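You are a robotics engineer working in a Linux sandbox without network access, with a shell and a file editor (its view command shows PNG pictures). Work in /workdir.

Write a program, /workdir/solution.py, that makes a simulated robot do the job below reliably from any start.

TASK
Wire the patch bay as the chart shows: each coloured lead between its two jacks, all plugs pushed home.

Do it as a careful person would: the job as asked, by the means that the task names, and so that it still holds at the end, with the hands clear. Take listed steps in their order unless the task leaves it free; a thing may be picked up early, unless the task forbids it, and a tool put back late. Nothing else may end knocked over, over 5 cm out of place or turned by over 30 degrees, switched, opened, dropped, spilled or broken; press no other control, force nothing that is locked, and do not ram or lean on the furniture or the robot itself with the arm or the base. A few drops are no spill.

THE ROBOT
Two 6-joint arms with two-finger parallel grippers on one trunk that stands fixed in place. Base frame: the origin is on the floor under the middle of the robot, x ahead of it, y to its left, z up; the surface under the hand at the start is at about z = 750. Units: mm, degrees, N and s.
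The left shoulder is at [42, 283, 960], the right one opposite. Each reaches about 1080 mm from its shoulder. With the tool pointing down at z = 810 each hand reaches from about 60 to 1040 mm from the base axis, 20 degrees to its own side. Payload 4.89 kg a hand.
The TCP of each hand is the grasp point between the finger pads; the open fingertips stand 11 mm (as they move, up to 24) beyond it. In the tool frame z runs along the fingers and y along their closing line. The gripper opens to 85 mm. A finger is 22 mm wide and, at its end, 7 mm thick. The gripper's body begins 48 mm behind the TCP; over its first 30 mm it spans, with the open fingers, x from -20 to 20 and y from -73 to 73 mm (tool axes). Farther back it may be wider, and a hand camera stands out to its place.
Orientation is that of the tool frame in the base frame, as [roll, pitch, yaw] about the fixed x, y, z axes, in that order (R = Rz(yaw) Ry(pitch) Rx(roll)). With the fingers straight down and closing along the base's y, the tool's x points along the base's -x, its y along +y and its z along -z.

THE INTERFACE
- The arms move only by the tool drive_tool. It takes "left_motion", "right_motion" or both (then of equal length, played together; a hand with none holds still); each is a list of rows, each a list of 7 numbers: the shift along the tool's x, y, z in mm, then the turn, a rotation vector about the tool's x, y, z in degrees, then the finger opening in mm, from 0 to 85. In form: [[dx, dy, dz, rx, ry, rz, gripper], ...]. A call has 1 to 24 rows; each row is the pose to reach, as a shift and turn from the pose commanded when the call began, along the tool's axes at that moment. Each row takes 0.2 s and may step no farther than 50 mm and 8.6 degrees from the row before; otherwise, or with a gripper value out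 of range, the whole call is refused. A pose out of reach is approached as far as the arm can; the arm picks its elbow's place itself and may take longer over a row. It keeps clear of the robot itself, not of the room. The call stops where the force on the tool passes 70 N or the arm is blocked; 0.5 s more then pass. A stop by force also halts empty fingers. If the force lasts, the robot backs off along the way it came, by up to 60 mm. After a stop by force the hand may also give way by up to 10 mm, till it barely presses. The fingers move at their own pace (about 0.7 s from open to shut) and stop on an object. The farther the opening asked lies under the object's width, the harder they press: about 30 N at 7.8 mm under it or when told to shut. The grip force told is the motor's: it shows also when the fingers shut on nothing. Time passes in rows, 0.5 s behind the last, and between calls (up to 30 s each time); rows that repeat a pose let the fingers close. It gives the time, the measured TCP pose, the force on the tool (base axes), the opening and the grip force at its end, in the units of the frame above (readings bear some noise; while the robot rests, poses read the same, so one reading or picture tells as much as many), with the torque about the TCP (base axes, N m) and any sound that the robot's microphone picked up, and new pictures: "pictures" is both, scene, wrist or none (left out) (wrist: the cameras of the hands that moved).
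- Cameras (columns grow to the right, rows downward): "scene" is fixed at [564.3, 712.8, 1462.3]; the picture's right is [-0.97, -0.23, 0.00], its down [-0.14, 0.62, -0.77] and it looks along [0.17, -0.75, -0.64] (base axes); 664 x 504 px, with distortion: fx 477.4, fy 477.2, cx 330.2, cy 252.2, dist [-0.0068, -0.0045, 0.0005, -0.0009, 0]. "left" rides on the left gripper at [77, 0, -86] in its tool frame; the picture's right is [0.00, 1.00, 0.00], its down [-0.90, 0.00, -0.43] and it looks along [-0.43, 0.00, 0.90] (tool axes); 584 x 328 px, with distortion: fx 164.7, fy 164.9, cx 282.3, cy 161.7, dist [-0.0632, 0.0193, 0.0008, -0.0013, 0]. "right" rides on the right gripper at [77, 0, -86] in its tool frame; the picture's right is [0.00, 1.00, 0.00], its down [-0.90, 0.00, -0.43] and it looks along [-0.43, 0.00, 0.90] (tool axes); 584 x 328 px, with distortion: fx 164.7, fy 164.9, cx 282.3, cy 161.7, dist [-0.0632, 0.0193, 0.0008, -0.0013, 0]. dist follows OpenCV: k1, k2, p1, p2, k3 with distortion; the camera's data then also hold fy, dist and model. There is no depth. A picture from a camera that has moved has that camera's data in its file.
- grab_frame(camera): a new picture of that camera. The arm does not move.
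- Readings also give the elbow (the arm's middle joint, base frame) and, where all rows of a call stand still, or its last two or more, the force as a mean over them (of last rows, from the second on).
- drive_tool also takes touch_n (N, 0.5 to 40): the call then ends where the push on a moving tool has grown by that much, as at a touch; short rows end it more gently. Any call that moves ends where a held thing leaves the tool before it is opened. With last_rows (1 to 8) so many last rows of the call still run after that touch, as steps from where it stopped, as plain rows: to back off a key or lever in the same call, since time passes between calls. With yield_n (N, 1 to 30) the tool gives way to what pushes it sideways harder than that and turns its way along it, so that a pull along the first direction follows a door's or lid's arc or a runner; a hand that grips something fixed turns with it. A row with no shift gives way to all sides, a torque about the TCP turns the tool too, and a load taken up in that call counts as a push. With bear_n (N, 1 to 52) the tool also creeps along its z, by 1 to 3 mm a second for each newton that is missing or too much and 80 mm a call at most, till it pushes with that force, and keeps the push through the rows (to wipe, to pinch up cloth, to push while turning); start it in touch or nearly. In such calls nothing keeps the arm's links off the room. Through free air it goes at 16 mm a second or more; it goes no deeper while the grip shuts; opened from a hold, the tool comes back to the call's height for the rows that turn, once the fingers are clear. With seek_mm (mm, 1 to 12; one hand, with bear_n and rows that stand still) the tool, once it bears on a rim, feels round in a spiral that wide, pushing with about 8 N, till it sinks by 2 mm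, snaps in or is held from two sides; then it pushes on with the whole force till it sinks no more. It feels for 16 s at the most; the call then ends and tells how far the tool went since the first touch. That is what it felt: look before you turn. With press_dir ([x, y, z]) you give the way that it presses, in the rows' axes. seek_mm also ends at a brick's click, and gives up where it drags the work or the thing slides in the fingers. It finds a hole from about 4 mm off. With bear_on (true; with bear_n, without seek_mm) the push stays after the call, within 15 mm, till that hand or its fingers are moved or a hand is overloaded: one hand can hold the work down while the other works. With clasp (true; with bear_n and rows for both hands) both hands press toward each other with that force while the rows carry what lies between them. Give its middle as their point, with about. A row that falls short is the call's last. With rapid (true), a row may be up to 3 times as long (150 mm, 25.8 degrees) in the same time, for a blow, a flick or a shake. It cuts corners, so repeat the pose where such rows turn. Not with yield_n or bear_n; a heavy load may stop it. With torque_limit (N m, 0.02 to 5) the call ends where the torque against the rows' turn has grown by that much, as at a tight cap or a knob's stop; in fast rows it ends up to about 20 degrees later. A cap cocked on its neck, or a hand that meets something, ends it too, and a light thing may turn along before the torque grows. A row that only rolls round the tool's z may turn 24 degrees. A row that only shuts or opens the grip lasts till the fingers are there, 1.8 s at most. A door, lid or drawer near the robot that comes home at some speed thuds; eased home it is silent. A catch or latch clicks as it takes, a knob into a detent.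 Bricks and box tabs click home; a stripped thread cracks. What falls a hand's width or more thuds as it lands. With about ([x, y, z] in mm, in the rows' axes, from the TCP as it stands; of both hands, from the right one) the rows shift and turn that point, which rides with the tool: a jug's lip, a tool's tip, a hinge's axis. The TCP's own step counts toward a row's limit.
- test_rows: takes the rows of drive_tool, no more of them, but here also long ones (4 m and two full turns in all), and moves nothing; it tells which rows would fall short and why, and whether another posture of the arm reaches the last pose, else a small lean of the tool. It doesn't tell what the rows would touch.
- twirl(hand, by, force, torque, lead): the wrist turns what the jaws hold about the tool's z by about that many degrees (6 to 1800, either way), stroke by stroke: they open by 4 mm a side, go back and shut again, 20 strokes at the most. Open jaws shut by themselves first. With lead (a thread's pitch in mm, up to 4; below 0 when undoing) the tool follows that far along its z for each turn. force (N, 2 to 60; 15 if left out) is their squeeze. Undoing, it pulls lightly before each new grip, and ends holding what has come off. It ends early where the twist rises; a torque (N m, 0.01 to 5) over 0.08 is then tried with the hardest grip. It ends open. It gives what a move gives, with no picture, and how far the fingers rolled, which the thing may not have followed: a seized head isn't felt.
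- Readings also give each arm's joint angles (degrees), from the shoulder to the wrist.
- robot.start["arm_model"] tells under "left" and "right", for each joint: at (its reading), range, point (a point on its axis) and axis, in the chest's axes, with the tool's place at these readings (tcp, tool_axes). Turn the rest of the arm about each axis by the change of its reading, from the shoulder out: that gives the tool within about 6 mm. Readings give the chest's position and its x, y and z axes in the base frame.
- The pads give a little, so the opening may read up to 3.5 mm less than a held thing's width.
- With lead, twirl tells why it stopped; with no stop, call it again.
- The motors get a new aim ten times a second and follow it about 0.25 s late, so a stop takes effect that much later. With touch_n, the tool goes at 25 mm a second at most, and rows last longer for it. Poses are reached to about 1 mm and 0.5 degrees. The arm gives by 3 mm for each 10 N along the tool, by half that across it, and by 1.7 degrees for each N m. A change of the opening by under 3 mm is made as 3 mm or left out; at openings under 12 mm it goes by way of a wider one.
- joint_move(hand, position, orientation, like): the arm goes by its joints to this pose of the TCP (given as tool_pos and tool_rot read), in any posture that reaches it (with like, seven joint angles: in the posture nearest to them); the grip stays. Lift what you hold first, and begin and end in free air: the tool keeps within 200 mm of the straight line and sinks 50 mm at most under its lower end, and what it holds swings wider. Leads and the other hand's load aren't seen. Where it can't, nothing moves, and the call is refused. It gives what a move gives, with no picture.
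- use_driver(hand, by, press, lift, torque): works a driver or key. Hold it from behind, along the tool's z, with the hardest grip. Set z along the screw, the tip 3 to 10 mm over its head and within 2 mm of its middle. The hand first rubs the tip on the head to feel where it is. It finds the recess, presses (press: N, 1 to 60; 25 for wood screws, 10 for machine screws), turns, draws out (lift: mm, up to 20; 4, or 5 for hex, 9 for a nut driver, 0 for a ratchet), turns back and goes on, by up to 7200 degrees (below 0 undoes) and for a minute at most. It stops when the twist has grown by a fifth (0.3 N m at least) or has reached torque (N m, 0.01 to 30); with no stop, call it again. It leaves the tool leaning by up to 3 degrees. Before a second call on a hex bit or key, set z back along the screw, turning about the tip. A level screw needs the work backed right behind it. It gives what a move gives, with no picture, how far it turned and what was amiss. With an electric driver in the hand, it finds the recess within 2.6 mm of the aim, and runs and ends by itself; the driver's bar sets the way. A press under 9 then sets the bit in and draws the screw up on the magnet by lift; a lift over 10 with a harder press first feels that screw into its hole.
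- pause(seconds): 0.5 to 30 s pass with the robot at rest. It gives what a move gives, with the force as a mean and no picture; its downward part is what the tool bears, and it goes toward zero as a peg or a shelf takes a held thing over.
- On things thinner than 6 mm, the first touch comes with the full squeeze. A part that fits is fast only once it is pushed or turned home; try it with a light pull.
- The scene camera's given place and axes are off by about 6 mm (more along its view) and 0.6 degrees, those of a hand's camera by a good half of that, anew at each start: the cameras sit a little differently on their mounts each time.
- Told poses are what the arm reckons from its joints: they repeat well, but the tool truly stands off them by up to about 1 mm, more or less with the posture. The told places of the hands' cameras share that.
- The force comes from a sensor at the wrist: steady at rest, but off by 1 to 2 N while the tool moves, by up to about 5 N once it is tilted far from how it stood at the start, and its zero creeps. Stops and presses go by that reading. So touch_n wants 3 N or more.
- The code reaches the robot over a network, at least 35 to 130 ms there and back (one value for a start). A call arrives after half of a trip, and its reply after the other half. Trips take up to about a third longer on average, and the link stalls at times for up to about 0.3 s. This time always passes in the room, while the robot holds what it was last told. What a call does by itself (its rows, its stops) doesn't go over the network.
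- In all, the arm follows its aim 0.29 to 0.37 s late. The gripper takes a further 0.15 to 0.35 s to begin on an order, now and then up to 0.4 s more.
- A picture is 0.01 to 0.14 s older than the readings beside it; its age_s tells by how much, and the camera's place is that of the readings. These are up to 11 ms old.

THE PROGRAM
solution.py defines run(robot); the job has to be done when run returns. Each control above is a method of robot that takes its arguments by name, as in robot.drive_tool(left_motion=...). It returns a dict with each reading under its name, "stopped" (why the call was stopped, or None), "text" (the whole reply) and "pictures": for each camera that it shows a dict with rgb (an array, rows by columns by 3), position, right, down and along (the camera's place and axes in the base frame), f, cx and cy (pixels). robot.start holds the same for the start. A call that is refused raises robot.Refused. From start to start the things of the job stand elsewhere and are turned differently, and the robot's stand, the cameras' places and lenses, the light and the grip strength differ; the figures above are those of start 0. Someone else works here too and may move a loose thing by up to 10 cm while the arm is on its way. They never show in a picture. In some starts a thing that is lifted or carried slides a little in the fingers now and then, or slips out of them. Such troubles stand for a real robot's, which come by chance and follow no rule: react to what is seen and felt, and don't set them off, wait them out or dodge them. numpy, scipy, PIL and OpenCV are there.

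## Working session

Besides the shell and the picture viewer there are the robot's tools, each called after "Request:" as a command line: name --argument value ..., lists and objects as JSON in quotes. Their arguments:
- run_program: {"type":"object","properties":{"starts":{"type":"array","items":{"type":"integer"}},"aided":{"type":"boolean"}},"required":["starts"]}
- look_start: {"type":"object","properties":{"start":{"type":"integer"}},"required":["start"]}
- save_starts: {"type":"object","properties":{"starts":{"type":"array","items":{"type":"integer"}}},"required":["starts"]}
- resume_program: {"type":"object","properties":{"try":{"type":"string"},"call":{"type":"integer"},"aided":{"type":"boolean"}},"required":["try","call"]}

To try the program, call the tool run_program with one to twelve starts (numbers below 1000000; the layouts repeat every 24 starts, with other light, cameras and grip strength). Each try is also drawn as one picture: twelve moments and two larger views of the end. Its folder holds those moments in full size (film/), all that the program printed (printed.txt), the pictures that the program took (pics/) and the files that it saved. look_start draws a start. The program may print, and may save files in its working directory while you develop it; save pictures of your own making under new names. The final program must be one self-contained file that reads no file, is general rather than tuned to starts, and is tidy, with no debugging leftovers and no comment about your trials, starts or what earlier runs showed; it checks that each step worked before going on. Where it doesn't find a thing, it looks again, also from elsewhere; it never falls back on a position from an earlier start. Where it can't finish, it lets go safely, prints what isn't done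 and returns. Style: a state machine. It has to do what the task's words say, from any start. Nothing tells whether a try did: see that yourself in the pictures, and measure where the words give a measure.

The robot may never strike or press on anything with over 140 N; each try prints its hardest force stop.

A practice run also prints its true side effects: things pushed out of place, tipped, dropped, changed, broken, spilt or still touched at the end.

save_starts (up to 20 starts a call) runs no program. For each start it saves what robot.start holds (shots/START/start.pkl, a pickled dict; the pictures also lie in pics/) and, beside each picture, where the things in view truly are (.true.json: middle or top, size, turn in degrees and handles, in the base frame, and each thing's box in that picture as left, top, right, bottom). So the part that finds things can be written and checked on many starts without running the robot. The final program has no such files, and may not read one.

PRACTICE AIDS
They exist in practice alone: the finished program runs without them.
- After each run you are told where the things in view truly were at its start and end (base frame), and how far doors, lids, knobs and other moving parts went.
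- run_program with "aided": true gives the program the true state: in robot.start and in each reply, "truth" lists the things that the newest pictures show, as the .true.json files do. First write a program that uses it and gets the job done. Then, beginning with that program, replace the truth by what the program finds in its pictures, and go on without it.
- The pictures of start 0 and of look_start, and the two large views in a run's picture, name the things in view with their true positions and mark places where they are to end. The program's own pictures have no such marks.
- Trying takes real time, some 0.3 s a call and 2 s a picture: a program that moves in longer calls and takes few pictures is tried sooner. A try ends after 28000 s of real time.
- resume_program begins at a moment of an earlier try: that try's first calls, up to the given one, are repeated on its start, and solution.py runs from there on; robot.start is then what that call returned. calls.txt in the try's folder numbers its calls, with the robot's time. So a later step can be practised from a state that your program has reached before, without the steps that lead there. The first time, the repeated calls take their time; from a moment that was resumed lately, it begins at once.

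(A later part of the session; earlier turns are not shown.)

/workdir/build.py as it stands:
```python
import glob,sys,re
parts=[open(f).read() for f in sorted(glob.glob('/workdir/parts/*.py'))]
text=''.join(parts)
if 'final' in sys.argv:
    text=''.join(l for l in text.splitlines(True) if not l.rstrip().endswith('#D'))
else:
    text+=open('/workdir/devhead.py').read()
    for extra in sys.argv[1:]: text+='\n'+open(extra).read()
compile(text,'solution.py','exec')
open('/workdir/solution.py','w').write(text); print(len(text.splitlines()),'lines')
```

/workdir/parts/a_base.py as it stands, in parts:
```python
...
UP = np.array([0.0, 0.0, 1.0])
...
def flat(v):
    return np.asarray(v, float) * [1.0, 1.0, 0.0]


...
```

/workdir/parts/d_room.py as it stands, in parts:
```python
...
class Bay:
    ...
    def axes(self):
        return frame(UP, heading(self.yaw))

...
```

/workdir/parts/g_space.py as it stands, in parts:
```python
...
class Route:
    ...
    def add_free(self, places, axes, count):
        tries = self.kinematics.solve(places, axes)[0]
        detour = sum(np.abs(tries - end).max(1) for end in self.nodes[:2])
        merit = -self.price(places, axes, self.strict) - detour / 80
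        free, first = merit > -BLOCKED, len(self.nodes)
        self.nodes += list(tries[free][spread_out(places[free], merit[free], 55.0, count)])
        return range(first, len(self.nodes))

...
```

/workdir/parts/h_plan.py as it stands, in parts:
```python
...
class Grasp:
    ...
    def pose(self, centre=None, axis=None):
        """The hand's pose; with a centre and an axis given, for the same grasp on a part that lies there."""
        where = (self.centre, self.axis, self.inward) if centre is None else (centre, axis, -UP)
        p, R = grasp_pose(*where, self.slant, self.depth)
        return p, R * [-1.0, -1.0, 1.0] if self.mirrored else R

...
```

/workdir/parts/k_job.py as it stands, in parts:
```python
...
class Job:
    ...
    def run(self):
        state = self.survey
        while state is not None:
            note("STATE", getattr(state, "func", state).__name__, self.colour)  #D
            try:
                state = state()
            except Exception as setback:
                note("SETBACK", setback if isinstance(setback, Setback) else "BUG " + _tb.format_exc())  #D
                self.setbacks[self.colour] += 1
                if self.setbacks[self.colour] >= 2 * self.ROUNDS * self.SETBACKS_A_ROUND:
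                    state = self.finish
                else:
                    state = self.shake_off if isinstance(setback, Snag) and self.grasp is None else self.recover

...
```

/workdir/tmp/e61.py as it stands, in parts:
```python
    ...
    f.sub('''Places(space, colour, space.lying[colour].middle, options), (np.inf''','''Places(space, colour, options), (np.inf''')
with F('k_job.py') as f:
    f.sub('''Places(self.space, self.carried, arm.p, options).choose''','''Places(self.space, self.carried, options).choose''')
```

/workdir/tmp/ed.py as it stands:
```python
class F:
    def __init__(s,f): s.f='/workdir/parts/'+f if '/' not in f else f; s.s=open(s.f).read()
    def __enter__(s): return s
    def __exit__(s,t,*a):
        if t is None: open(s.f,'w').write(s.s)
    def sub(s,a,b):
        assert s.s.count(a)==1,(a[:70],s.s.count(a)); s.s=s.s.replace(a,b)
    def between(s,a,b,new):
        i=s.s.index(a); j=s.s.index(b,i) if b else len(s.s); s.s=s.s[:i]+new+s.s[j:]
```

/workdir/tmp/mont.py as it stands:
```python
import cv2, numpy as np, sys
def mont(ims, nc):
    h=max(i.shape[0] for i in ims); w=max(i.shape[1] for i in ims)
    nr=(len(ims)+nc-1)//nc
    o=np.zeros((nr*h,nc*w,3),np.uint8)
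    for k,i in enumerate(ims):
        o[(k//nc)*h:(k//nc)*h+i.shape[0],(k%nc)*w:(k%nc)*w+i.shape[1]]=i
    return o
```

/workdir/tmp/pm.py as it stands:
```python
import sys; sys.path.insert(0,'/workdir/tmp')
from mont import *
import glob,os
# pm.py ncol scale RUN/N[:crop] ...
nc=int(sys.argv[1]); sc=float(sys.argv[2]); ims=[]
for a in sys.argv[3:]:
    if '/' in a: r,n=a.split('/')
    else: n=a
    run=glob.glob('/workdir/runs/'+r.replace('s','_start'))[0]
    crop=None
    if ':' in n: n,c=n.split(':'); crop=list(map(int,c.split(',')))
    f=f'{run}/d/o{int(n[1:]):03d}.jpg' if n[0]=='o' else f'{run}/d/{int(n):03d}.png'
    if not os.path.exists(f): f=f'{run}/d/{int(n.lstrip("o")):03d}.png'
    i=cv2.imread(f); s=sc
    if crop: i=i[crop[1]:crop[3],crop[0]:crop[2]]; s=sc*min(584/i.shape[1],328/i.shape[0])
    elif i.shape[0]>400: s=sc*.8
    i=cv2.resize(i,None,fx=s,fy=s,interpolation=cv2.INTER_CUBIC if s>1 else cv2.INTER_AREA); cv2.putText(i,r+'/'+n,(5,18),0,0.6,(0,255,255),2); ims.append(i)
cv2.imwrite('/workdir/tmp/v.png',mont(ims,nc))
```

```bash
cd /workdir/tmp && cat > e63.py <<'EOF'
from ed import F
with F('g_space.py') as f:
    f.between('''            ways = [-flat(axes[:, 2]), self.space.table.axes[:, 1]]
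''','''            self.exits |=''','''            ahead, left, _ = self.space.table.axes.T
            shifts = np.array([UP * up + way * out for way, ups, outs in ((-flat(axes[:, 2]), (0, 50, 110, 190, 260), (0, 70, 150, 240)),
                                                                          (left, (50, 110, 190, 260), (70, 150, 240)),
                                                                          (0.3 * left - ahead, (20, 110, 190), (110, 180)))
                               for up in ups for out in outs][1:])
            nodes = self.add_free(place + shifts, np.broadcast_to(axes, (len(shifts), 3, 3)), 14)
''')
EOF
python3 e63.py && cd .. && sed -n '/def add_exits/,/def add_stopovers/p' parts/g_space.py && python3 build.py tmp/x_abort.py && ./py tmp/k7.py | grep -v best
```

```text
    def add_exits(self):
        for end in (0, 1):
            place, axes = self.kinematics.pose(self.nodes[end])
            ahead, left, _ = self.space.table.axes.T
            shifts = np.array([UP * up + way * out for way, ups, outs in ((-flat(axes[:, 2]), (0, 50, 110, 190, 260), (0, 70, 150, 240)),
                                                                          (left, (50, 110, 190, 260), (70, 150, 240)),
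                                                                          (0.3 * left - ahead, (20, 110, 190), (110, 180)))
                               for up in ups for out in outs][1:])
            nodes = self.add_free(place + shifts, np.broadcast_to(axes, (len(shifts), 3, 3)), 14)
            self.exits |= {(node, 1) if end else (0, node) for node in nodes}

    def add_stopovers(self, spread):
3029 lines
035_start250 at [ 882. -257.  878.] z [ 0.18  0.68 -0.71] wall 446.0 bay yaw -82 lean -23.0
[0, 10, 1] [1.0, 1.4]
   2 [ -0.  70. 190.] [1, 1, 2, 3, 9, 3, 2, 1, 0, 0, 0, 0]
   3 [ -0. 150. 190.] [1, 3, 24, 54, 36, 8, 2, 1, 0, 0, 0, 0, 0, 0]
   4 [ -0.  70. 260.] [1, 1, 1, 2, 2, 1, 1, 0, 0, 0, 0, 0, 0, 0, 0, 0]
   5 [-110.   33.  190.] [1, 1, 0, 0, 0, 0, 0, 0, 0, 0, 0, 0, 0]
   6 [ -0. 150. 260.] [1, 2, 9, 18, 12, 3, 1, 0, 0, 0, 0, 0, 0, 0, 0, 0, 0]
   7 [ -0. 240. 190.] [1, 16, 45, 56, 40, 23, 7, 3, 1, 1, 0, 0, 0, 0, 0, 0, 0, 0]
   8 [-180.   54.  110.] [1, 0, 0, 0, 0, 0, 0, 0, 0, 0, 0, 0, 0]
   9 [-180.   54.  190.] [1, 0, 0, 0, 0, 0, 0, 0, 0, 0, 0, 0, 0, 0, 0, 0]
   10 [-180.   54.   20.] [0, 0, 0, 0, 0, 0, 0, 0, 0, 0, 0]
   11 [ -0. 240. 260.] [1, 6, 40, 37, 14, 11, 2, 0, 0, 0, 0, 0, 0, 0, 0, 0, 0, 0, 0, 0]
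   12 [ -0.  -0. 190.] [1, 2, 2, 2, 2, 2, 2, 2, 2, 1, 1]
   13 [ -0.  -0. 260.] [2, 2, 2, 2, 2, 2, 2, 2, 2, 2, 2, 2, 2, 2, 1]
035_start251 at [ 928. -248.  882.] z [ 0.29  0.49 -0.82] wall 399.0 bay yaw -72 lean -49.0
[0, 7, 1] [7.6, 1.4]
   2 [-110.   33.  190.] [4, 3, 3, 3, 3, 2, 1, 0, 0, 0, 0, 0, 0]
   3 [-180.   54.  190.] [3, 2, 2, 3, 2, 2, 1, 0, 0, 0, 0, 0, 0, 0, 0, 0]
   4 [-180.   54.  110.] [3, 2, 2, 2, 1, 1, 0, 0, 0, 0, 0, 0, 0]
   5 [ -0.  70. 190.] [4, 6, 21, 42, 28, 20, 2, 0, 0, 0, 0, 0]
   6 [ -0. 150. 190.] [4, 25, 55, 73, 51, 16, 4, 1, 0, 0, 0, 0, 0, 0]
   7 [-180.   54.   20.] [2, 1, 2, 1, 0, 0, 0, 0, 0, 0, 0]
   8 [ -0.  70. 260.] [4, 5, 15, 13, 7, 3, 1, 0, 0, 0, 0, 0, 0, 0, 0, 0]
   9 [ -0. 240. 190.] [5, 43, 84, 78, 50, 26, 13, 2, 0, 0, 0, 0, 0, 0, 0, 0, 0, 0]
   10 [ -0. 150. 260.] [4, 20, 58, 50, 13, 3, 1, 0, 0, 0, 0, 0, 0, 0, 0, 0, 0]
   11 [ -0.   0. 190.] [5, 5, 6, 7, 6, 5, 5, 5, 5, 4, 4]
   12 [ -0.   0. 260.] [5, 6, 7, 7, 6, 5, 5, 5, 5, 5, 5, 5, 5, 5, 4]
035_start258 at [ 880. -314.  884.] z [ 0.29  0.49 -0.82] wall 394.0 bay yaw -78 lean -43.0
[0, 10, 5, 1] [1.6, 0.4, 1.4]
   2 [ -0. 150. 190.] [2, 20, 52, 71, 51, 19, 6, 2, 0, 0, 0, 0, 0, 0]
   3 [-110.   33.  190.] [2, 1, 1, 1, 1, 1, 0, 0, 0, 0, 0, 0, 0]
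   4 [ -0.  70. 190.] [2, 3, 7, 32, 25, 10, 2, 0, 0, 0, 0, 0]
   5 [-180.   54.  110.] [1, 0, 0, 0, 0, 0, 0, 0, 0, 0, 0, 0, 0]
   6 [-180.   54.  190.] [1, 1, 0, 1, 1, 1, 0, 0, 0, 0, 0, 0, 0, 0, 0, 0]
   7 [ -0. 240. 190.] [3, 41, 74, 85, 67, 52, 19, 2, 0, 0, 0, 0, 0, 0, 0, 0, 0, 0]
   8 [ -0. 150. 260.] [2, 10, 40, 49, 27, 4, 1, 1, 0, 0, 0, 0, 0, 0, 0, 0, 0]
   9 [ -0.  70. 260.] [2, 3, 5, 12, 5, 2, 1, 0, 0, 0, 0, 0, 0, 0, 0, 0]
   10 [-180.   54.   20.] [1, 0, 0, 0, 0, 0, 0, 0, 0, 0, 0]
   11 [ -0. 240. 260.] [3, 25, 71, 55, 26, 8, 3, 1, 0, 0, 0, 0, 0, 0, 0, 0, 0, 0, 0, 0]
   12 [ -0.  -0. 190.] [2, 3, 3, 4, 4, 3, 3, 3, 2, 2, 2]
   13 [ -0.  -0. 260.] [3, 3, 4, 4, 4, 3, 3, 3, 3, 3, 3, 3, 3, 2, 2]
```

```bash
cd /workdir/tmp && cat > e64.py <<'EOF'
from ed import F
with F('g_space.py') as f:
    f.between('''        for end in (0, 1):
            place, axes = self.kinematics.pose(self.nodes[end])
''','''            nodes = self.add_free(place + shifts''','''        ahead, left, _ = self.space.table.axes.T
        for end in (0, 1):
            place, axes = self.kinematics.pose(self.nodes[end])
            fans = [(-flat(axes[:, 2]), (0, 50, 110, 190, 260), (0, 70, 150, 240)), (left, (50, 110, 190, 260), (70, 150, 240)),
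                    (0.3 * left - ahead, (20, 110, 190), (110, 180))]
            shifts = np.array([UP * up + way * out for way, ups, outs in fans for up in ups for out in outs][1:])
''')
EOF
python3 e64.py; cd ..; python3 build.py tmp/x_abort.py; grep -n -v "route\|look_at\|tare" runs/035_start255/log.txt | sed -n 20,150p | cut -c1-260; cat parts/i_seat.py
```

```text
3028 lines
46:[  66.3 c33 p15]    calibrate left 68 [ 824.6 -107.9  802. ] -94.95 [ 1.64 -2.6   0.15 -0.23 -0.13 -0.1 ]
47:[  66.3 c33 p15]    calibrate left 68 [ 824.6 -107.9  802. ] -94.96 [ 1.64 -2.61  0.15 -0.23 -0.13 -0.1 ]
49:[  81.1 c36 p16]    align [-1.  0.  0.] 0.103
50:[  81.1 c36 p16]    calibrated ['right', 'left']
51:[  81.1 c36 p16] STATE choose_lead None
52:[  81.1 c37 p17]    fixtures: chart [1062.  -65.  750.] -83.7 0.672
53:[  81.1 c37 p17]    fixtures: bay [ 825. -109.  802.] -94.7 0.079 0.081
54:[  81.1 c37 p17] STATE find_lead red
61:[  95.3 c43 p20] STATE plan_lead red
62:[  95.3 c43 p20]   direct 1.1 least 0.6 2 plugs ('right', 35.0, 0.5, -90, (0.6456041713915939, 240.0))
63:[  95.3 c43 p20] STATE take_first red
66:[ 105.4 c46 p21]    last look [0.4 0.5 0. ] 0.1 0.99 1.0 | TRUE along 0.5 off [ 0.1 -0.   0. ] ang 2.7
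67:[ 112.3 c50 p21]    width 14.0 40.0 [0.4 0.1 0.2] [ 0.  -1.9  0.4]
68:[ 113.8 c51 p21] STATE bring_first red
70:[ 139.9 c56 p22]    in hand TRUE along -0.3 off [ 0.2  0.6 -0. ] ang 1.0
71:[ 139.9 c56 p22]    bay 5 [ 2.2 -0.1  0. ] -0.1
72:[ 139.9 c57 p23]    hanging [-31.  32. -56.] [-105.     0.    -0.5] 0.87 0.0 TRUE along 1.3 off [ 0.8 -0.9  0.2] ang 4.9
73:[ 139.9 c57 p23]    side -116 0.9 (0, 0) 5.0 drop 56
74:[ 139.9 c57 p23] STATE hover red
76:[ 142.6 c58 p23] STATE land_second red
77:[ 144.2 c60 p24]    in hand TRUE along -0.2 off [0.1 0.5 0. ] ang 1.2
78:[ 144.2 c60 p24]    bay 3 [-0.8  0.5  0. ] -0.05
79:[ 144.2 c61 p25]    hanging [-44.  13. -56.] [-105.     0.    -0.5] 0.97 0.69 TRUE along 1.5 off [ 0.5 -0.2  0.1] ang 5.1
80:[ 144.2 c61 p25]    landing [-16. -41.   0.] None True 0
81:[ 150.2 c64 p26]    in hand TRUE along -0.5 off [0.1 0.5 0. ] ang 1.0
82:[ 150.2 c64 p26]    bay 5 [-0.2 -0.1  0. ] 0.03
83:[ 150.2 c64 p26] STATE seat_plug red
84:[ 152.3 c66 p26]       seat [0.1 9.6 8.2] F [-0.2 -0.6  0.2] 
85:[ 155.4 c68 p26]       seat [-0.4  9.8 -0.3] F [-0.8  0.7  2.8] 
86:[ 156.5 c69 p26]       seat [-0.3  9.8 -0.4] F [-0.3 -0.3  4.5] 
87:[ 157.6 c70 p26]       seat [-0.3  9.8 -0.4] F [ 0.  -0.4  6.2] 
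88:[ 157.6 c70 p26]      peck 9.5 90 0.4
89:[ 158.7 c71 p26]       seat [0.  9.5 1.9] F [ 0.2  0.1 -0.4] 
90:[ 160.7 c73 p26]       seat [0.  0.2 3.8] F [-0.1  1.2 -0.3] 
91:[ 163.8 c75 p26]       seat [-0.6 -0.2 -8.3] F [ 0.6 -1.3  0.4] 
92:[ 164.9 c76 p26]       seat [-0.7 -0.2 -9.3] F [ 0.6 -1.3  1.5] 
93:[ 166.0 c77 p26]       seat [ -0.7  -0.4 -10.1] F [ 0.5 -1.4  3.2] 
94:[ 167.1 c78 p26]       seat [ -0.5  -0.6 -10.3] F [-1.1 -0.9  3.8] 
95:[ 167.1 c78 p26]      peck 0.0 270 10.3
96:[ 168.1 c79 p26]       seat [ -0.7  -0.7 -11.5] F [ 0.3 -1.9  6. ] 
97:[ 169.2 c80 p26]       seat [ -0.4  -0.6 -15.3] F [ 0.3 -1.9  3.6] 
98:[ 170.3 c81 p26]       seat [ -0.4  -0.5 -17. ] F [ 0.4 -0.2  6. ] 
99:[ 171.6 c82 p26]       seat [ -0.4  -0.5 -17.2] F [ 0.3 -2.6  9.7] 
100:[ 172.7 c83 p26]       seat [ -0.4  -0.5 -17.4] F [-1.8  0.7 10.1] 
101:[ 173.8 c84 p26]       seat [ -0.8  -0.9 -18.6] F [-0.3 -0.6 12.9] 
102:[ 174.8 c85 p26]       seat [ -0.8  -0.9 -19.8] F [ 0.7 -1.5 16.8] 
103:[ 175.9 c86 p26]       seat [ -1.   -0.9 -26.5] F [-0.2 -0.7  9.6] 
104:[ 177.0 c87 p26]     sound ['heard: snap']
105:[ 177.0 c87 p26]       seat [ -1.2  -1.  -28.8] F [-1.7  1.   9.8] 
106:[ 178.1 c88 p26]       seat [ -1.3  -0.7 -29.5] F [ 0.4 -1.2 14.7] 
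107:[ 179.2 c89 p26]       seat [ -1.3  -0.6 -29.6] F [-1.7 -0.8 17.2] 
108:[ 180.3 c90 p26]       seat [ -1.2  -0.6 -29.6] F [ 0.1 -0.3 10.9] 
109:[ 185.6 c93 p27] STATE choose_lead red
111:[ 205.3 c97 p28]    fixtures: chart [1062.  -65.  750.] -83.7 0.672
112:[ 205.3 c97 p28]    fixtures: bay [ 825. -109.  802.] -94.7 0.079 0.072
113:[ 205.3 c97 p28] STATE stow_second red
116:[ 213.7 c100 p29]    bay 9 [-1.2 -0.9  0. ] 0.19
119:[ 216.6 c102 p30]    bay 13 [0.3 0.  0. ] -0.04
120:[ 216.6 c102 p30]    second [[-7.0, -46.0, 27.0, 0.83, [-0.21, 0.14]], [-7.0, -47.0, 27.0, 0.83, [-0.21, 0.14]], [-11.0, -42.0, 26.0, 0.67, [0.07, -0.26]]]
121:[ 216.6 c102 p30]       TRUE along 2.4 off [ 0.5 -3.   0.3] ang 15.7
124:[ 222.8 c104 p31]    bay 15 [0.1 0.3 0. ] -0.02
125:[ 222.8 c104 p31]    second [[-7.0, -47.0, 26.0, 0.86, [-0.23, 0.15]], [-7.0, -47.0, 26.0, 0.86, [-0.23, 0.15]], [-7.0, -47.0, 26.0, 0.86, [-0.23, 0.15]]]
126:[ 222.8 c104 p31]       TRUE along 2.7 off [ 0.6 -2.6  0.3] ang 16.4
127:[ 222.8 c104 p31]    placed red [ -7. -47.  26.] tip [-18. -40.  -2.] tilt 16 cost 29 fault 4
128:[ 222.8 c104 p31]    remedy gain 25.6 effort 0.5 left 35.0 0.0 0.0 [-175, -175]
129:[ 222.8 c104 p31] STATE shift_second red
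131:[ 230.4 c106 p32]    last look [ 0.1 -0.1  0.1] 0.1 0.94 1.0 | TRUE along 2.7 off [ 0.7 -2.7  0.4] ang 16.5
132:[ 236.6 c109 p32]    width 14.0 39.4 [0.1 0.3 0.3] [-1.1 -0.3  0.2]
133:[ 247.9 c115 p33] STATE choose_lead red
135:[ 269.6 c120 p34]    fixtures: chart [1062.  -65.  750.] -83.7 0.672
136:[ 269.6 c120 p34]    fixtures: bay [ 825. -109.  802.] -94.7 0.079 0.081
137:[ 269.6 c120 p34] STATE stow_second red
140:[ 277.5 c123 p35]    bay 8 [-0.5 -0.9  0. ] -0.03
143:[ 280.5 c125 p36]    bay 13 [0.  0.5 0. ] 0.0
144:[ 280.5 c125 p36]    second [[-9.0, -42.0, 25.0, 0.88, [-0.32, 0.09]], [-9.0, -42.0, 25.0, 0.87, [-0.32, 0.09]], [-9.0, -42.0, 25.0, 0.87, [-0.32, 0.08]]]
145:[ 280.5 c125 p36]       TRUE along 3.8 off [ 2.1 -2.9  0.8] ang 23.4
148:[ 288.6 c128 p37]    bay 15 [0.1 0.5 0. ] -0.05
149:[ 288.6 c128 p37]    second [[-8.0, -43.0, 25.0, 0.87, [-0.33, 0.09]], [-8.0, -43.0, 25.0, 0.87, [-0.33, 0.09]], [-8.0, -43.0, 25.0, 0.87, [-0.33, 0.09]]]
150:[ 288.6 c128 p37]       TRUE along 3.5 off [ 1.4 -3.   0.6] ang 23.7
151:[ 288.6 c128 p37]    placed red [ -8. -43.  25.] tip [-23. -39.  -2.] tilt 20 cost 8 fault 0
152:[ 288.6 c128 p37] STATE choose_lead red
154:[ 295.1 c130 p38]    fixtures: chart [1062.  -65.  750.] -83.7 0.672
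155:[ 295.1 c130 p38]    fixtures: bay [ 825. -109.  802.] -94.7 0.079 0.08
156:[ 295.1 c130 p38] STATE find_lead blue
163:[ 306.6 c136 p41] STATE plan_lead blue
164:[ 306.6 c136 p41]   direct 1000.0 least 2.6 2 plugs None
165:[ 306.6 c136 p41]   move 19.3
166:[ 306.6 c136 p41] STATE move_lead blue
167:[ 306.6 c136 p41]   grasp blue right cord 228 42 False 14.7 [ 657. -551.  775.] to [ 663. -122.  757.] 90
169:[ 320.2 c142 p42]    width 3.6 39.8 [ 0.4 -0.2  0.7] [-0.8  0.9  0.6]
171:[ 355.6 c151 p43] STATE find_lead blue
178:[ 363.4 c157 p46] STATE plan_lead blue
179:[ 363.4 c157 p46]   direct 3.1 least 2.6 2 plugs ('right', 35.0, 0.5, -90, (2.5853666263676773, 270.0))
180:[ 363.4 c157 p46] STATE take_first blue
182:[ 373.8 c160 p47]    last look [0.3 1.  0. ] 0.3 1.02 1.0 | TRUE along 0.6 off [ 1.1 -0.5  0. ] ang 1.3
183:[ 380.5 c164 p47]    width 14.0 39.9 [-0.2  0.5 -0. ] [-0.4 -1.7  0.5]
184:[ 382.0 c165 p47] STATE bring_first blue
186:[ 411.1 c170 p48]    in hand TRUE along 0.2 off [0.4 0.7 0. ] ang 1.1
187:[ 411.1 c170 p48]    bay 5 [1.5 0.3 0. ] -0.16
188:[ 411.1 c171 p49]    hanging [-46.  -0. -60.] [-88.    0.    3.5] 1.05 0.36 TRUE along 4.9 off [-1.2  6.2 -0.6] ang 1.6
189:[ 411.1 c171 p49]    side -99 2.7 (0, 1) 15.0 drop 60
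190:[ 411.1 c171 p49] STATE hover blue
191:[ 411.1 c171 p49]    landing plan (1, 1) 2.7 -15
193:[ 413.7 c172 p49] STATE land_second blue
194:[ 415.3 c174 p50]    in hand TRUE along 0.7 off [ 0.1  0.5 -0. ] ang 1.1
195:[ 415.3 c174 p50]    bay 5 [0.  0.4 0. ] 0.08
196:[ 415.3 c175 p51]    hanging [-44.   2. -59.] [-86.   -1.5   2. ] 1.06 0.58 TRUE along 3.3 off [-0.2  4.8 -0.4] ang 1.7
197:[ 415.3 c175 p51]    landing [  0. -64.   0.] (1, 1) True 0
198:[ 455.9 c184 p52]    in hand TRUE along 0.1 off [-0.3  0.3 -0. ] ang 1.1
199:[ 455.9 c184 p52]    bay 5 [0.  0.4 0. ] 0.31
200:[ 455.9 c184 p52]    dropped in 0.97 0.83
201:[ 455.9 c184 p52] STATE seat_plug blue
202:[ 460.1 c188 p52]       seat [-0.6  9.9  8.5] F [ 0.6  0.4 -0.5] 
203:[ 463.2 c190 p52]       seat [ 0.6  9.5 -0.6] F [-1.  -0.1  3.3] 
204:[ 464.3 c191 p52]       seat [ 0.6  9.5 -0.6] F [-0.8 -0.2  5.3] 
205:[ 464.3 c191 p52]      peck 9.5 90 0.6
206:[ 465.4 c192 p52]       seat [0.7 9.3 1.7] F [-0.3 -0.2  0.5] 
207:[ 469.2 c196 p52]       seat [-0.6 -0.   4.3] F [-0.7 -0.1  0.3] 
208:[ 472.0 c198 p52]       seat [-0.  -0.2 -4.8] F [ 0.2 -1.1  0.3] 
209:[ 473.1 c199 p52]       seat [ 0.4 -0.3 -5.7] F [-0.3 -0.5 -0.3] 
210:[ 474.2 c200 p52]       seat [ 0.2 -0.1 -7.7] F [ 0.3 -0.6  0.6] 
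211:[ 475.3 c201 p52]       seat [ 0.2 -0.4 -9.4] F [-0.4 -0.6  1.3] 
212:[ 475.3 c201 p52]      peck 0.0 80 9.4
213:[ 476.4 c202 p52]       seat [  0.1  -0.3 -10.6] F [-0.  -1.4  4.1] 
214:[ 477.4 c203 p52]       seat [  0.1  -0.4 -11.8] F [-0.3 -1.9  6.5] 
215:[ 478.5 c204 p52]       seat [  0.2  -0.3 -15.9] F [ 0.  -0.9  2.8] 
216:[ 479.6 c205 p52]       seat [  0.1  -0.3 -17.6] F [0.8 0.6 4.7] 
217:[ 480.7 c206 p52]       seat [  0.1  -0.1 -18.3] F [ 0.6 -1.4  9. ] 
218:[ 481.8 c207 p52]       seat [ -0.   -0.1 -18.5] F [ 0.6 -1.5  9.9] 
219:[ 482.9 c208 p52]       seat [  0.1  -0.3 -19.6] F [-0.4  0.2 13.4] 
220:[ 483.9 c209 p52]       seat [  0.   -0.6 -24.8] F [0.5 0.5 8.7] 


# ---------------------------------------------------------- plugs into jacks

def strokes(mouth, hang, eye, doubt):
    """Where to lead the tip of a hanging plug so that it is dragged into a jack's mouth: to and fro, the way it tilts.

    Its distance from the eye is least sure, so each stroke is meant for a plug that hangs a little nearer than the last."""
    sight, way = unit(hang.at(TIP) - eye), unit(flat(hang.axis))
    tips = [mouth - 8.0 * UP + nearer * sight + along * way
            for nearer in 3.5 + np.arange(-doubt, doubt + 0.5, 2.3) for along in (13.0, -19.0)]
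    return [tips[0] + 14.0 * UP, *tips, mouth - 12.0 * UP]


class Seating:
    """Feels a held plug into a jack and pushes it until it has snapped in and goes no deeper."""
    ON_RIM, FOUND, PAST_MOUTH, TOO_DEEP = 0.9, 4.0, 13.0, SHAFT + 4.0
    FEEL_N, ENTER_N, SNAP_N, BOTTOM_N = 6.0, 13.0, 38.0, 22.0
    PECKS = [(0.0, 0), (3.4, 0), (3.4, 180), (3.4, 60), (3.4, 240), (3.4, 120), (3.4, 300),
             (6.8, 0), (6.8, 180), (5.9, 30), (5.9, 210), (5.9, 150), (5.9, 330), (5.9, 90), (5.9, 270),
             (10.2, 0), (10.2, 180), (9.0, 19), (9.0, 199), (9.0, 161), (9.0, 341)]

    def __init__(self, arm, hold, mouth, lean):
        self.arm, self.hold, self.mouth, self.lean = arm, hold, mouth, lean
        self.zero = arm.force

    @property
    def depth(self):
        return self.mouth[2] - self.hold.plug(self.arm).at(TIP)[2]

    @property
    def force(self):
        return self.arm.force - self.zero

    @property
    def home(self):
        return self.arm.heard("snap")

    def step(self, shift, turn=np.zeros(3)):
        """A small move; it turns the plug about the jack's mouth."""
        shift = shift + (spin(turn) - np.eye(3)) @ (self.arm.p - self.mouth + 3.0 * UP)
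        stopped = self.arm.drive([self.arm.row(shift, turn)] * 2)
        note("      seat", ((self.hold.plug(self.arm).at(TIP) - self.mouth) @ frame(UP, heading(self.lean))).round(1), "F", (self.force @ frame(UP, heading(self.lean))).round(1), turn.round(1) if turn.any() else "")  #D
        if stopped and not self.home:
            raise Setback(stopped)

    def press(self, push, steps=14):
        """Goes down, giving way sideways, until the plug stalls under the given push."""
        for _ in range(steps):
            if self.depth > self.TOO_DEEP:
                return
            before, push = self.depth, self.BOTTOM_N if self.home else push
            self.step(0.15 * flat(self.force) - UP * np.clip(0.3 * (push - self.force[2]), -2.0, 3.0))
            if self.force[2] > 0.75 * push and self.depth - before < 0.35 and np.linalg.norm(flat(self.force)) < 2.5:
                return

    def relax(self):
        self.step(self.force * [0.15, 0.15, 0.25])

    def peck(self, offset, reach):
        """Comes down on a spot near the mouth, from so far above the panel, until the tip touches."""
        p, R = self.hold.upright(self.mouth + offset + reach * UP, self.lean)
        self.arm.line(p, R, step=10.0)
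        self.arm.settle(p, R)
        self.step(np.zeros(3))
        self.zero = self.arm.force
        self.arm.follow(*straight(p, R, p - (2 * reach + 6.0) * UP, R, 2.0), touch_n=4.5)
        self.press(self.FEEL_N, 4)
        note("     peck", round(np.linalg.norm(offset), 1), round(wrap(bearing(offset) - self.lean, 0.0)), round(self.depth, 1))  #D

    def find_mouth(self):
        """A first touch beside the jack tells how far the plug truly stands out of the fingers.

        Spots where the tip sinks a little lie on the mouth's rim; their middle is tried next."""
        self.peck(9.5 * heading(self.lean + 90.0), SKIM)
        self.hold.centre -= self.depth * self.hold.axis
        offsets, rim = [distance * heading(self.lean + way) for distance, way in self.PECKS], []
        while offsets:
            offset = offsets.pop(0)
            self.step(UP * (3.0 + self.depth + 0.3 * self.force[2]))
            self.peck(offset, 4.0)
            if self.depth > self.FOUND:
                return
            if self.depth > self.ON_RIM:
                rim.append(offset)
                if 1 < len(rim) < 6:
                    offsets.insert(0, np.mean(rim, axis=0))
        raise Setback("the plug does not find its jack")

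    def straighten(self):
        """Tilts a plug that wedges in the mouth, one way after the other, for as long as that lets it in deeper."""
        ways = collections.deque(heading(self.lean + np.array([90.0, -90.0, 0.0, 180.0])))
        best, best_tilt, tilt, misses = self.depth, np.zeros(3), np.zeros(3), 0
        while best < self.PAST_MOUTH and not self.home:
            if misses == len(ways) or np.linalg.norm(best_tilt) > 14.0:
                raise Setback("the plug wedges in its jack")
            trial = best_tilt + ways[0] * np.clip(11.0 / max(best - 6.0, 1.0), 1.5, 3.5)
            self.step(UP * (self.depth - 4.5 + 0.3 * self.force[2]))
            self.step(np.zeros(3), trial - tilt)
            tilt = trial
            self.press(self.ENTER_N)
            if self.depth > best + 0.3:
                best, best_tilt, misses = self.depth, tilt, 0
            else:
                ways.rotate(-1)
                misses += 1

    def stand(self):
        """Only stands the plug in the jack's mouth, where it cannot fall over."""
        self.arm.forget("snap")
        try:
            self.find_mouth()
            self.press(self.FEEL_N, 5)
        finally:
            self.relax()

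    def push_home(self):
        self.arm.forget("snap")
        try:
            self.find_mouth()
            self.press(self.ENTER_N)
            self.straighten()
            self.press(self.SNAP_N, 20)
        finally:
            self.relax()
        if not self.home:
            raise Setback("the plug did not snap home")
```

```bash
cd /workdir; grep -n "SETBACK" runs/035_start255/log.txt | cut -c1-200; L=$(grep -n "SETBACK" runs/035_start255/log.txt | head -1 | cut -d: -f1); sed -n "225,$((L+25))p" runs/035_start255/log.txt | grep -v "route\|look_at\|tare\|fixtures\| bay " | cut -c1-220 | tail -120
```

```text
250:[ 531.3 c227 p57] SETBACK the loose plug cannot be brought to its jack
415:[ 858.8 c386 p83] SETBACK stopped in row 2 (left hand): the held thing left the tool; the commanded pose is now the measured one
[ 488.3 c213 p52]       seat [ -0.2  -0.2 -29.8] F [-0.8 -0.3 18.9] 
[ 489.4 c214 p52]       seat [ -0.2  -0.2 -29.8] F [-0.8  1.8 12.1] 
[ 494.9 c217 p53] STATE choose_lead blue
[ 516.2 c221 p54] STATE take_second blue
[ 526.6 c225 p56]    second [[-1.0, -63.0, 20.0, 0.96, [-0.0, -0.03]], [-1.0, -63.0, 20.0, 0.96, [-0.0, -0.03]], [-1.0, -63.0, 21.0, 0.91, [-0.01, -0.06]]]
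[ 526.6 c225 p56]       TRUE along 1.3 off [-0.4 -0.3 -0. ] ang 3.6
[ 531.3 c227 p57]    second [[-1.0, -63.0, 20.0, 0.92, [-0.01, -0.03]], [-1.0, -64.0, 21.0, 0.91, [-0.01, -0.04]], [-1.0, -64.0, 22.0, 0.88, [-0.01, -0.06]]]
[ 531.3 c227 p57]       TRUE along 1.0 off [-0.3 -0.2 -0. ] ang 3.6
[ 531.3 c227 p57]    standing red 0.76 [-2.  -0.  -0.7] absence 0.0 TRUE along 3.7 off [ 0.5 -2.   0.3] ang 22.9
[ 531.3 c227 p57]    placed blue [ -1. -63.  20.] tip [ -1. -64. -10.] tilt 2 cost 512 fault 0
[ 531.3 c227 p57]    remedy gain -2.4 effort 4.7 right 35.0 0.0 0.0 [-10, -10]
[ 531.3 c227 p57] STATE bring_second blue
[ 531.3 c227 p57]   second plan 512.2 left 35.0 0.0 28.0 leans [-85, -85, -85, -85] [[0, -64], [-20, -80], [-40, -80], [-40, -64]]
[ 531.3 c227 p57] SETBACK the loose plug cannot be brought to its jack
[ 531.3 c227 p57] STATE recover blue
[ 531.3 c227 p57] STATE choose_lead blue
[ 542.6 c230 p58] STATE take_second blue
[ 554.9 c235 p60]    second [[0.0, -63.0, 19.0, 0.92, [0.01, -0.02]], [0.0, -63.0, 20.0, 0.88, [0.01, -0.04]], [-0.0, -64.0, 22.0, 0.56, [-0.31, -0.44]]]
[ 554.9 c235 p60]       TRUE along 1.9 off [-0.3 -0.5 -0. ] ang 3.2
[ 557.3 c237 p61]    second [[-1.0, -63.0, 19.0, 0.88, [0.01, -0.02]], [-1.0, -63.0, 20.0, 0.85, [0.01, -0.04]], [-1.0, -63.0, 21.0, 0.78, [-0.0, -0.05]]]
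[ 557.3 c237 p61]       TRUE along 1.6 off [-0.3 -0.4 -0. ] ang 3.3
[ 557.3 c237 p61]    standing red 0.75 [-0.5 -0.4  1.2] absence 0.0 TRUE along 2.4 off [ 0.5 -2.4  0.3] ang 24.1
[ 557.3 c237 p61]    placed blue [ -1. -63.  19.] tip [ -0. -64. -11.] tilt 1 cost 13 fault 0
[ 557.3 c237 p61]    remedy gain 4.4 effort 4.5 left 35.0 0.0 0.0 [-25, -25, -25]
[ 557.3 c237 p61] STATE bring_second blue
[ 557.3 c237 p61]   second plan 7.3 left 35.0 0.0 28.0 leans [-85, -85, -85, -85] [[0, -64], [-20, -80], [-40, -80], [-40, -64]]
```

```bash
cd /workdir; sed -n "275,440p" runs/035_start255/log.txt | grep -v "route\|look_at\|tare\|fixtures\| bay " | cut -c1-200 | awk '!/ seat \[/ || NR>95'
```

```text
[ 568.0 c240 p62]    last look [-0.   0.1  0. ] 0.1 0.64 0.91 | TRUE along 1.5 off [-0.3 -0.3 -0. ] ang 3.4
[ 575.0 c244 p62]    width 14.0 39.9 [-0.6 -0.5  0.7] [-1.7  2.7  0.8]
[ 581.1 c248 p63]    in hand TRUE along 1.0 off [-1.3 -0.4 -0. ] ang 0.9
[ 581.1 c248 p63] STATE seat_plug blue
[ 587.4 c253 p63]      peck 9.5 90 0.3
[ 598.3 c263 p63]      peck 0.0 0 9.2
[ 611.3 c275 p63]     sound ['heard: snap']
[ 619.0 c280 p64] STATE choose_lead blue
[ 641.3 c285 p65] STATE take_second red
[ 654.5 c290 p67]    second [[-6.0, -43.0, 26.0, 0.85, [-0.38, 0.05]], [-6.0, -43.0, 26.0, 0.85, [-0.38, 0.05]], [-6.0, -43.0, 26.0, 0.85, [-0.38, 0.05]]]
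[ 654.5 c290 p67]       TRUE along 2.2 off [ 1.2 -3.7  0.5] ang 27.4
[ 659.2 c292 p68]    second [[-8.0, -44.0, 26.0, 0.88, [-0.38, 0.04]], [-8.0, -44.0, 26.0, 0.88, [-0.38, 0.04]], [-8.0, -44.0, 26.0, 0.88, [-0.38, 0.04]]]
[ 659.2 c292 p68]       TRUE along 2.3 off [ 1.4 -3.6  0.5] ang 27.8
[ 659.2 c292 p68]    placed red [ -7. -44.  26.] tip [-25. -42.  -1.] tilt 23 cost 14 fault 0
[ 659.2 c292 p68]    remedy gain 11.6 effort 11.3 left 28.0 0.0 10.0 [-175]
[ 659.2 c292 p68] STATE shift_second red
[ 666.1 c294 p69]    last look [ 0.1  0.2 -0.2] 0.3 0.7 1.0 | TRUE along 2.5 off [ 1.3 -3.4  0.5] ang 28.1
[ 672.1 c296 p69]    width 14.0 39.9 [ 0.2 -0.2  0. ] [ 0.6 -0.1  0.9]
[ 682.6 c302 p70] STATE choose_lead red
[ 703.2 c307 p71] STATE take_second red
[ 713.2 c311 p73]    second [[6.0, -27.0, 25.0, 0.67, [-0.06, 0.33]], [6.0, -28.0, 26.0, 0.66, [-0.07, 0.32]], [-11.0, -42.0, 27.0, 0.63, [-0.21, 0.16]]]
[ 713.2 c311 p73]       TRUE along 7.7 off [ 13.7 -18.8   5.2] ang 4.4
[ 715.2 c313 p74]    second [[-10.0, -45.0, 29.0, 0.73, [-0.22, 0.15]], [-10.0, -45.0, 29.0, 0.73, [-0.22, 0.15]], [8.0, -37.0, 31.0, 0.4, [0.0, 0.18]]]
[ 715.2 c313 p74]       TRUE along -0.6 off [ 2.3 -0.9  0.8] ang 16.1
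[ 719.3 c315 p75]    second [[-9.0, -44.0, 28.0, 0.69, [-0.35, 0.05]], [-9.0, -44.0, 28.0, 0.69, [-0.35, 0.05]], [-9.0, -44.0, 28.0, 0.69, [-0.35, 0.05]]]
[ 719.3 c315 p75]       TRUE along 0.8 off [ 2.9 -2.4  1. ] ang 25.4
[ 719.3 c315 p75]    placed red [ -9. -44.  28.] tip [-25. -41.   1.] tilt 21 cost 9 fault 0
[ 719.3 c315 p75]    remedy gain 6.4 effort 6.3 left 45.0 0.0 3.8 [170]
[ 719.3 c315 p75] STATE shift_second red
[ 733.3 c318 p76]    last look [-0.   0.2 -0.4] 1.0 0.75 1.0 | TRUE along 1.2 off [ 2.7 -2.1  1. ] ang 24.5
[ 739.2 c321 p76]    width 13.6 39.5 [ 0.3 -0.3  0.1] [-0.4 -1.   0.2]
[ 749.8 c327 p77] STATE choose_lead red
[ 771.7 c332 p78] STATE take_second red
[ 781.1 c336 p80]    second [[-11.0, -44.0, 28.0, 0.72, [-0.22, 0.1]], [6.0, -28.0, 26.0, 0.64, [-0.04, 0.28]], [6.0, -28.0, 26.0, 0.64, [-0.03, 0.29]]]
[ 781.1 c336 p80]       TRUE along 1.4 off [ 2.4 -1.3  0.7] ang 16.8
[ 783.0 c338 p81]    second [[-11.0, -44.0, 29.0, 0.8, [-0.22, 0.13]], [-11.0, -44.0, 29.0, 0.8, [-0.22, 0.13]], [-5.0, -37.0, 21.0, 0.41, [-0.54, -0.29]]]
[ 783.0 c338 p81]       TRUE along 0.7 off [ 1.9 -1.4  0.5] ang 16.2
[ 783.0 c338 p81]    placed red [-11. -44.  29.] tip [-21. -39.   0.] tilt 15 cost 9 fault 0
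[ 783.0 c338 p81] STATE bring_second red
[ 783.0 c338 p81]   second plan 8.6 left 45.0 3.0 28.0 leans [170, 170, -175, -175, -175, -160, -145, -130, -115, -100, -85, -85, -85] [[-20, -48], [-40, -64], [-40, -64], [-20, -80], [0, -96], [0, -9
[ 798.0 c343 p82]    last look [ 0.3 -0.1 -0.5] 0.8 0.98 1.0 | TRUE along 1.3 off [ 2.1 -1.5  0.6] ang 15.5
[ 805.1 c347 p82]    width 13.6 39.4 [ 1.   0.1 -0.1] [-0.3 -1.2 -0.2]
[ 820.6 c353 p83]    in hand TRUE along 1.3 off [-5.2  0.7  0.2] ang 4.8
[ 820.6 c353 p83] STATE seat_plug red
[ 828.8 c360 p83]      peck 9.5 90 0.7
[ 834.5 c365 p83]      peck 0.0 0 0.1
[ 842.8 c372 p83]      peck 3.4 0 8.7
[ 858.1 c385 p83]     STOPPED stopped in row 2 (left hand): the held thing left the tool; the commanded pose is now the measured one
[ 858.8 c386 p83]     STOPPED stopped in row 2 (left hand): the held thing left the tool; the commanded pose is now the measured one
[ 858.8 c386 p83]       seat [  9.9   0.3 -25.5] F [ 2.   0.5 -0.3] 
[ 858.8 c386 p83] SETBACK stopped in row 2 (left hand): the held thing left the tool; the commanded pose is now the measured one
[ 858.8 c386 p83] STATE recover red
[ 864.0 c388 p83] STATE choose_lead red
[ 901.6 c398 p87]    locate [-1.  1.  0.] 0.0 2.0 0.087
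[ 901.6 c398 p87]    align [2. 0. 0.] 0.093
[ 901.6 c398 p87] STATE take_second red
[ 914.3 c403 p89]    second [[40.0, -63.0, 19.0, 1.0, [-0.03, -0.06]], [39.0, -64.0, 23.0, 0.82, [-0.01, -0.02]], [35.0, -65.0, 23.0, 0.72, [-0.39, -0.23]]]
[ 914.3 c403 p89]       TRUE along 2.4 off [ 0.4 -0.9  0. ] ang 5.4
```

```bash
cd /workdir; sed -n "385,416p" runs/035_start255/log.txt | cut -c1-200; python3 tmp/pm.py 2 1.0 035s255/81 82 83 88
```

```text
[ 820.6 c353 p83] STATE seat_plug red
[ 824.5 c357 p83]       seat [0.6 9.4 7.9] F [-0.5  0.4  0.2] 
[ 827.7 c359 p83]       seat [-0.6  9.5 -0.7] F [-0.3 -0.   2.8] 
[ 828.8 c360 p83]       seat [-0.7  9.5 -0.7] F [-0.5 -0.2  4.6] 
[ 828.8 c360 p83]      peck 9.5 90 0.7
[ 829.9 c361 p83]       seat [-0.4  9.5  1.7] F [-0.4  0.2 -0.5] 
[ 831.8 c363 p83]       seat [0.2 0.1 4.1] F [ 0.1  0.8 -0.3] 
[ 834.5 c365 p83]       seat [-0.   0.5 -0.1] F [-0.8 -0.5  4.8] 
[ 834.5 c365 p83]      peck 0.0 0 0.1
[ 835.6 c366 p83]       seat [0.3 0.2 2.7] F [ 0.3 -0.9 -0.2] 
[ 838.5 c369 p83]       seat [3.3 0.  4.1] F [-0.1 -1.1  0.2] 
[ 841.7 c371 p83]       seat [ 3.6  0.2 -8.6] F [-0.1 -0.   4.5] 
[ 842.8 c372 p83]       seat [ 3.6  0.1 -8.7] F [0.2 0.  5.8] 
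[ 842.8 c372 p83]      peck 3.4 0 8.7
[ 843.9 c373 p83]       seat [ 3.6 -0.1 -9. ] F [ 0.5 -0.2  7.6] 
[ 844.9 c374 p83]       seat [ 3.5  0.  -9.4] F [ 1.  -0.5  9.9] 
[ 846.0 c375 p83]       seat [ 3.5  0.  -9.4] F [ 0.8 -0.5 10.8] 
[ 848.0 c376 p83]       seat [ 4.4  0.  -9.3] F [ 2.6 -0.6 -4.4] 
[ 849.0 c377 p83]       seat [ 2.9  0.1 -7.1] F [-0.6 -1.2  0.4] [-0.  -3.3  0. ]
[ 850.1 c378 p83]       seat [ 3.   0.3 -9.7] F [-0.4 -0.4  3. ] 
[ 851.2 c379 p83]       seat [  3.4   0.4 -10.6] F [ 0.7 -0.4  6.9] 
[ 852.3 c380 p83]       seat [  3.5   0.2 -11.3] F [ 0.8 -0.4  7.6] 
[ 853.4 c381 p83]       seat [  3.6  -0.  -11.8] F [1.3 0.5 9.7] 
[ 854.5 c382 p83]       seat [  8.    0.4 -16.3] F [10.5 -0.8  5.4] 
[ 855.6 c383 p83]       seat [  8.5   0.2 -19.1] F [7.5 0.  4.8] 
[ 856.6 c384 p83]       seat [  8.9   0.3 -21.7] F [ 6.5 -0.1  3.9] 
[ 858.1 c385 p83]     STOPPED stopped in row 2 (left hand): the held thing left the tool; the commanded pose is now the measured one
[ 858.1 c385 p83]       seat [ 10.2   0.  -26. ] F [2.1 0.3 0.6] 
[ 858.8 c386 p83]     STOPPED stopped in row 2 (left hand): the held thing left the tool; the commanded pose is now the measured one
[ 858.8 c386 p83]       seat [  9.9   0.3 -25.5] F [ 2.   0.5 -0.3] 
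[ 858.8 c386 p83] SETBACK stopped in row 2 (left hand): the held thing left the tool; the commanded pose is now the measured one
[ 858.8 c386 p83] STATE recover red
```

View /workdir/tmp/v.png

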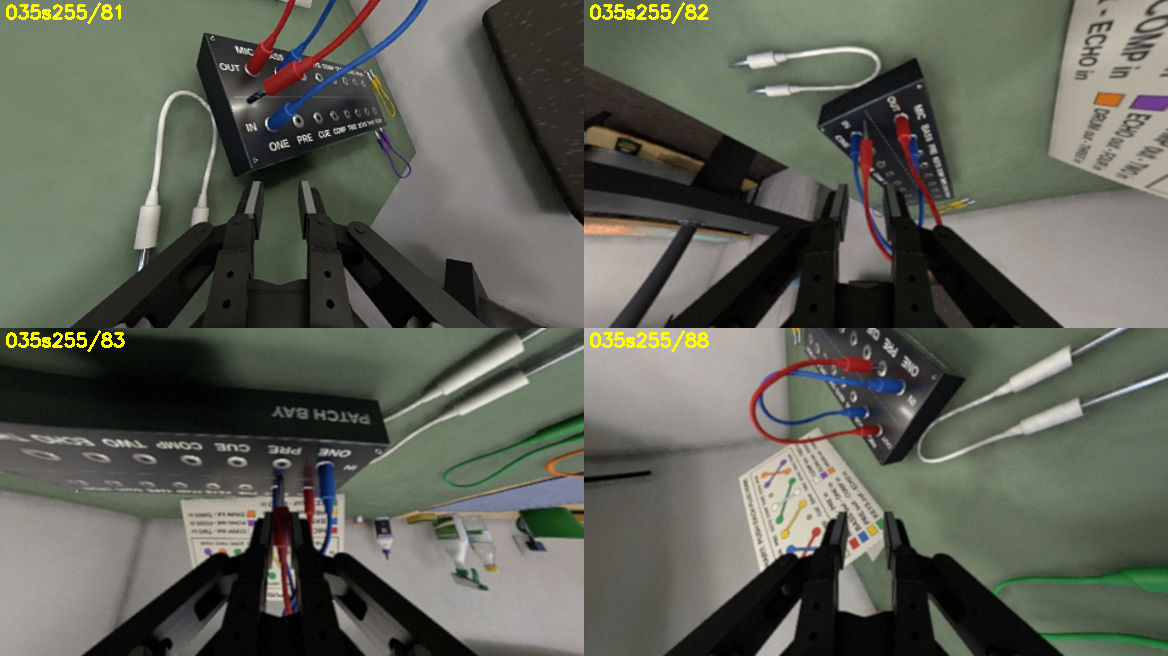

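```bash
cd /workdir/tmp && cat > e65.py <<'EOF'
from ed import F
with F('k_job.py') as f:
    f.sub('''                self.setbacks[self.colour] += 1
                if self.setbacks''','''                print(f"Setback with the {self.colour} lead: {setback}" if self.colour else f"Setback: {setback}")
                self.setbacks[self.colour] += 1
                if self.setbacks''')
EOF
python3 e65.py; cd ..; python3 build.py final && python3 tmp/lint.py; wc -l solution.py; grep -n "#D\|note(\|dump(\|show(\|against(" solution.py | head; mkdir -p bak/r036 && cp parts/*.py bak/r036/ && cp solution.py bak/r036/solution_final.py; sed -n 1,60p solution.py
```

```text
2884 lines
long lines 0 140
2884 solution.py
"""Wire the patch bay as its chart shows."""
import collections
import contextlib
import copy
import dataclasses
import functools
import itertools

import cv2
import numpy as np
from scipy import ndimage, optimize, sparse
from scipy.sparse import csgraph
from scipy.spatial import ConvexHull, cKDTree
from scipy.spatial.transform import Rotation

# ---------------------------------------------------------------- parts (mm)

UP = np.array([0.0, 0.0, 1.0])
TABLE_Z = 750.0
BAY_HEIGHT, BAY_HALF = 52.0, np.array([178.0, 68.0])
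COLUMNS, PITCH, ROW_GAP = 8, 40.0, 64.0
OUT, IN = 0, 1
JACKS = list(itertools.product((OUT, IN), range(COLUMNS)))
BARREL_R, BARREL_HALF, SHAFT, CONE = 7.0, 16.0, 30.0, 12.0
TIP, MOUTH = BARREL_HALF + SHAFT, 10.0
CORD_R, CORD_LENGTH = 2.5, 248.0
LEG, LEG_GAP, ARCH_HEIGHT = 146.0, 40.0, 170.0
PANEL_Z = TABLE_Z + BAY_HEIGHT
CHART_WIDTH, CHART_LENGTH, CHART_LEAN = 420.0, 300.0, 30.0
CHART_PITCH, CHART_ROWS = 43.8, (221.0, 152.0)
CAMERA_AT = np.array([77.0, 0.0, -86.0])
CAMERA_TILT = 25.4
FAR = 99.0


class Setback(Exception):
    """A step did not work; the lead is looked at afresh."""


class Snag(Setback):
    """A cord holds the hand back."""


# ------------------------------------------------------------------ geometry

def unit(v):
    v = np.asarray(v, float)
    return v / np.maximum(np.linalg.norm(v, axis=-1, keepdims=True), 1e-12)


def dot(a, b):
    return np.sum(a * b, axis=-1)


def flat(v):
    return np.asarray(v, float) * [1.0, 1.0, 0.0]


def heading(degrees):
    a = np.radians(degrees)
```

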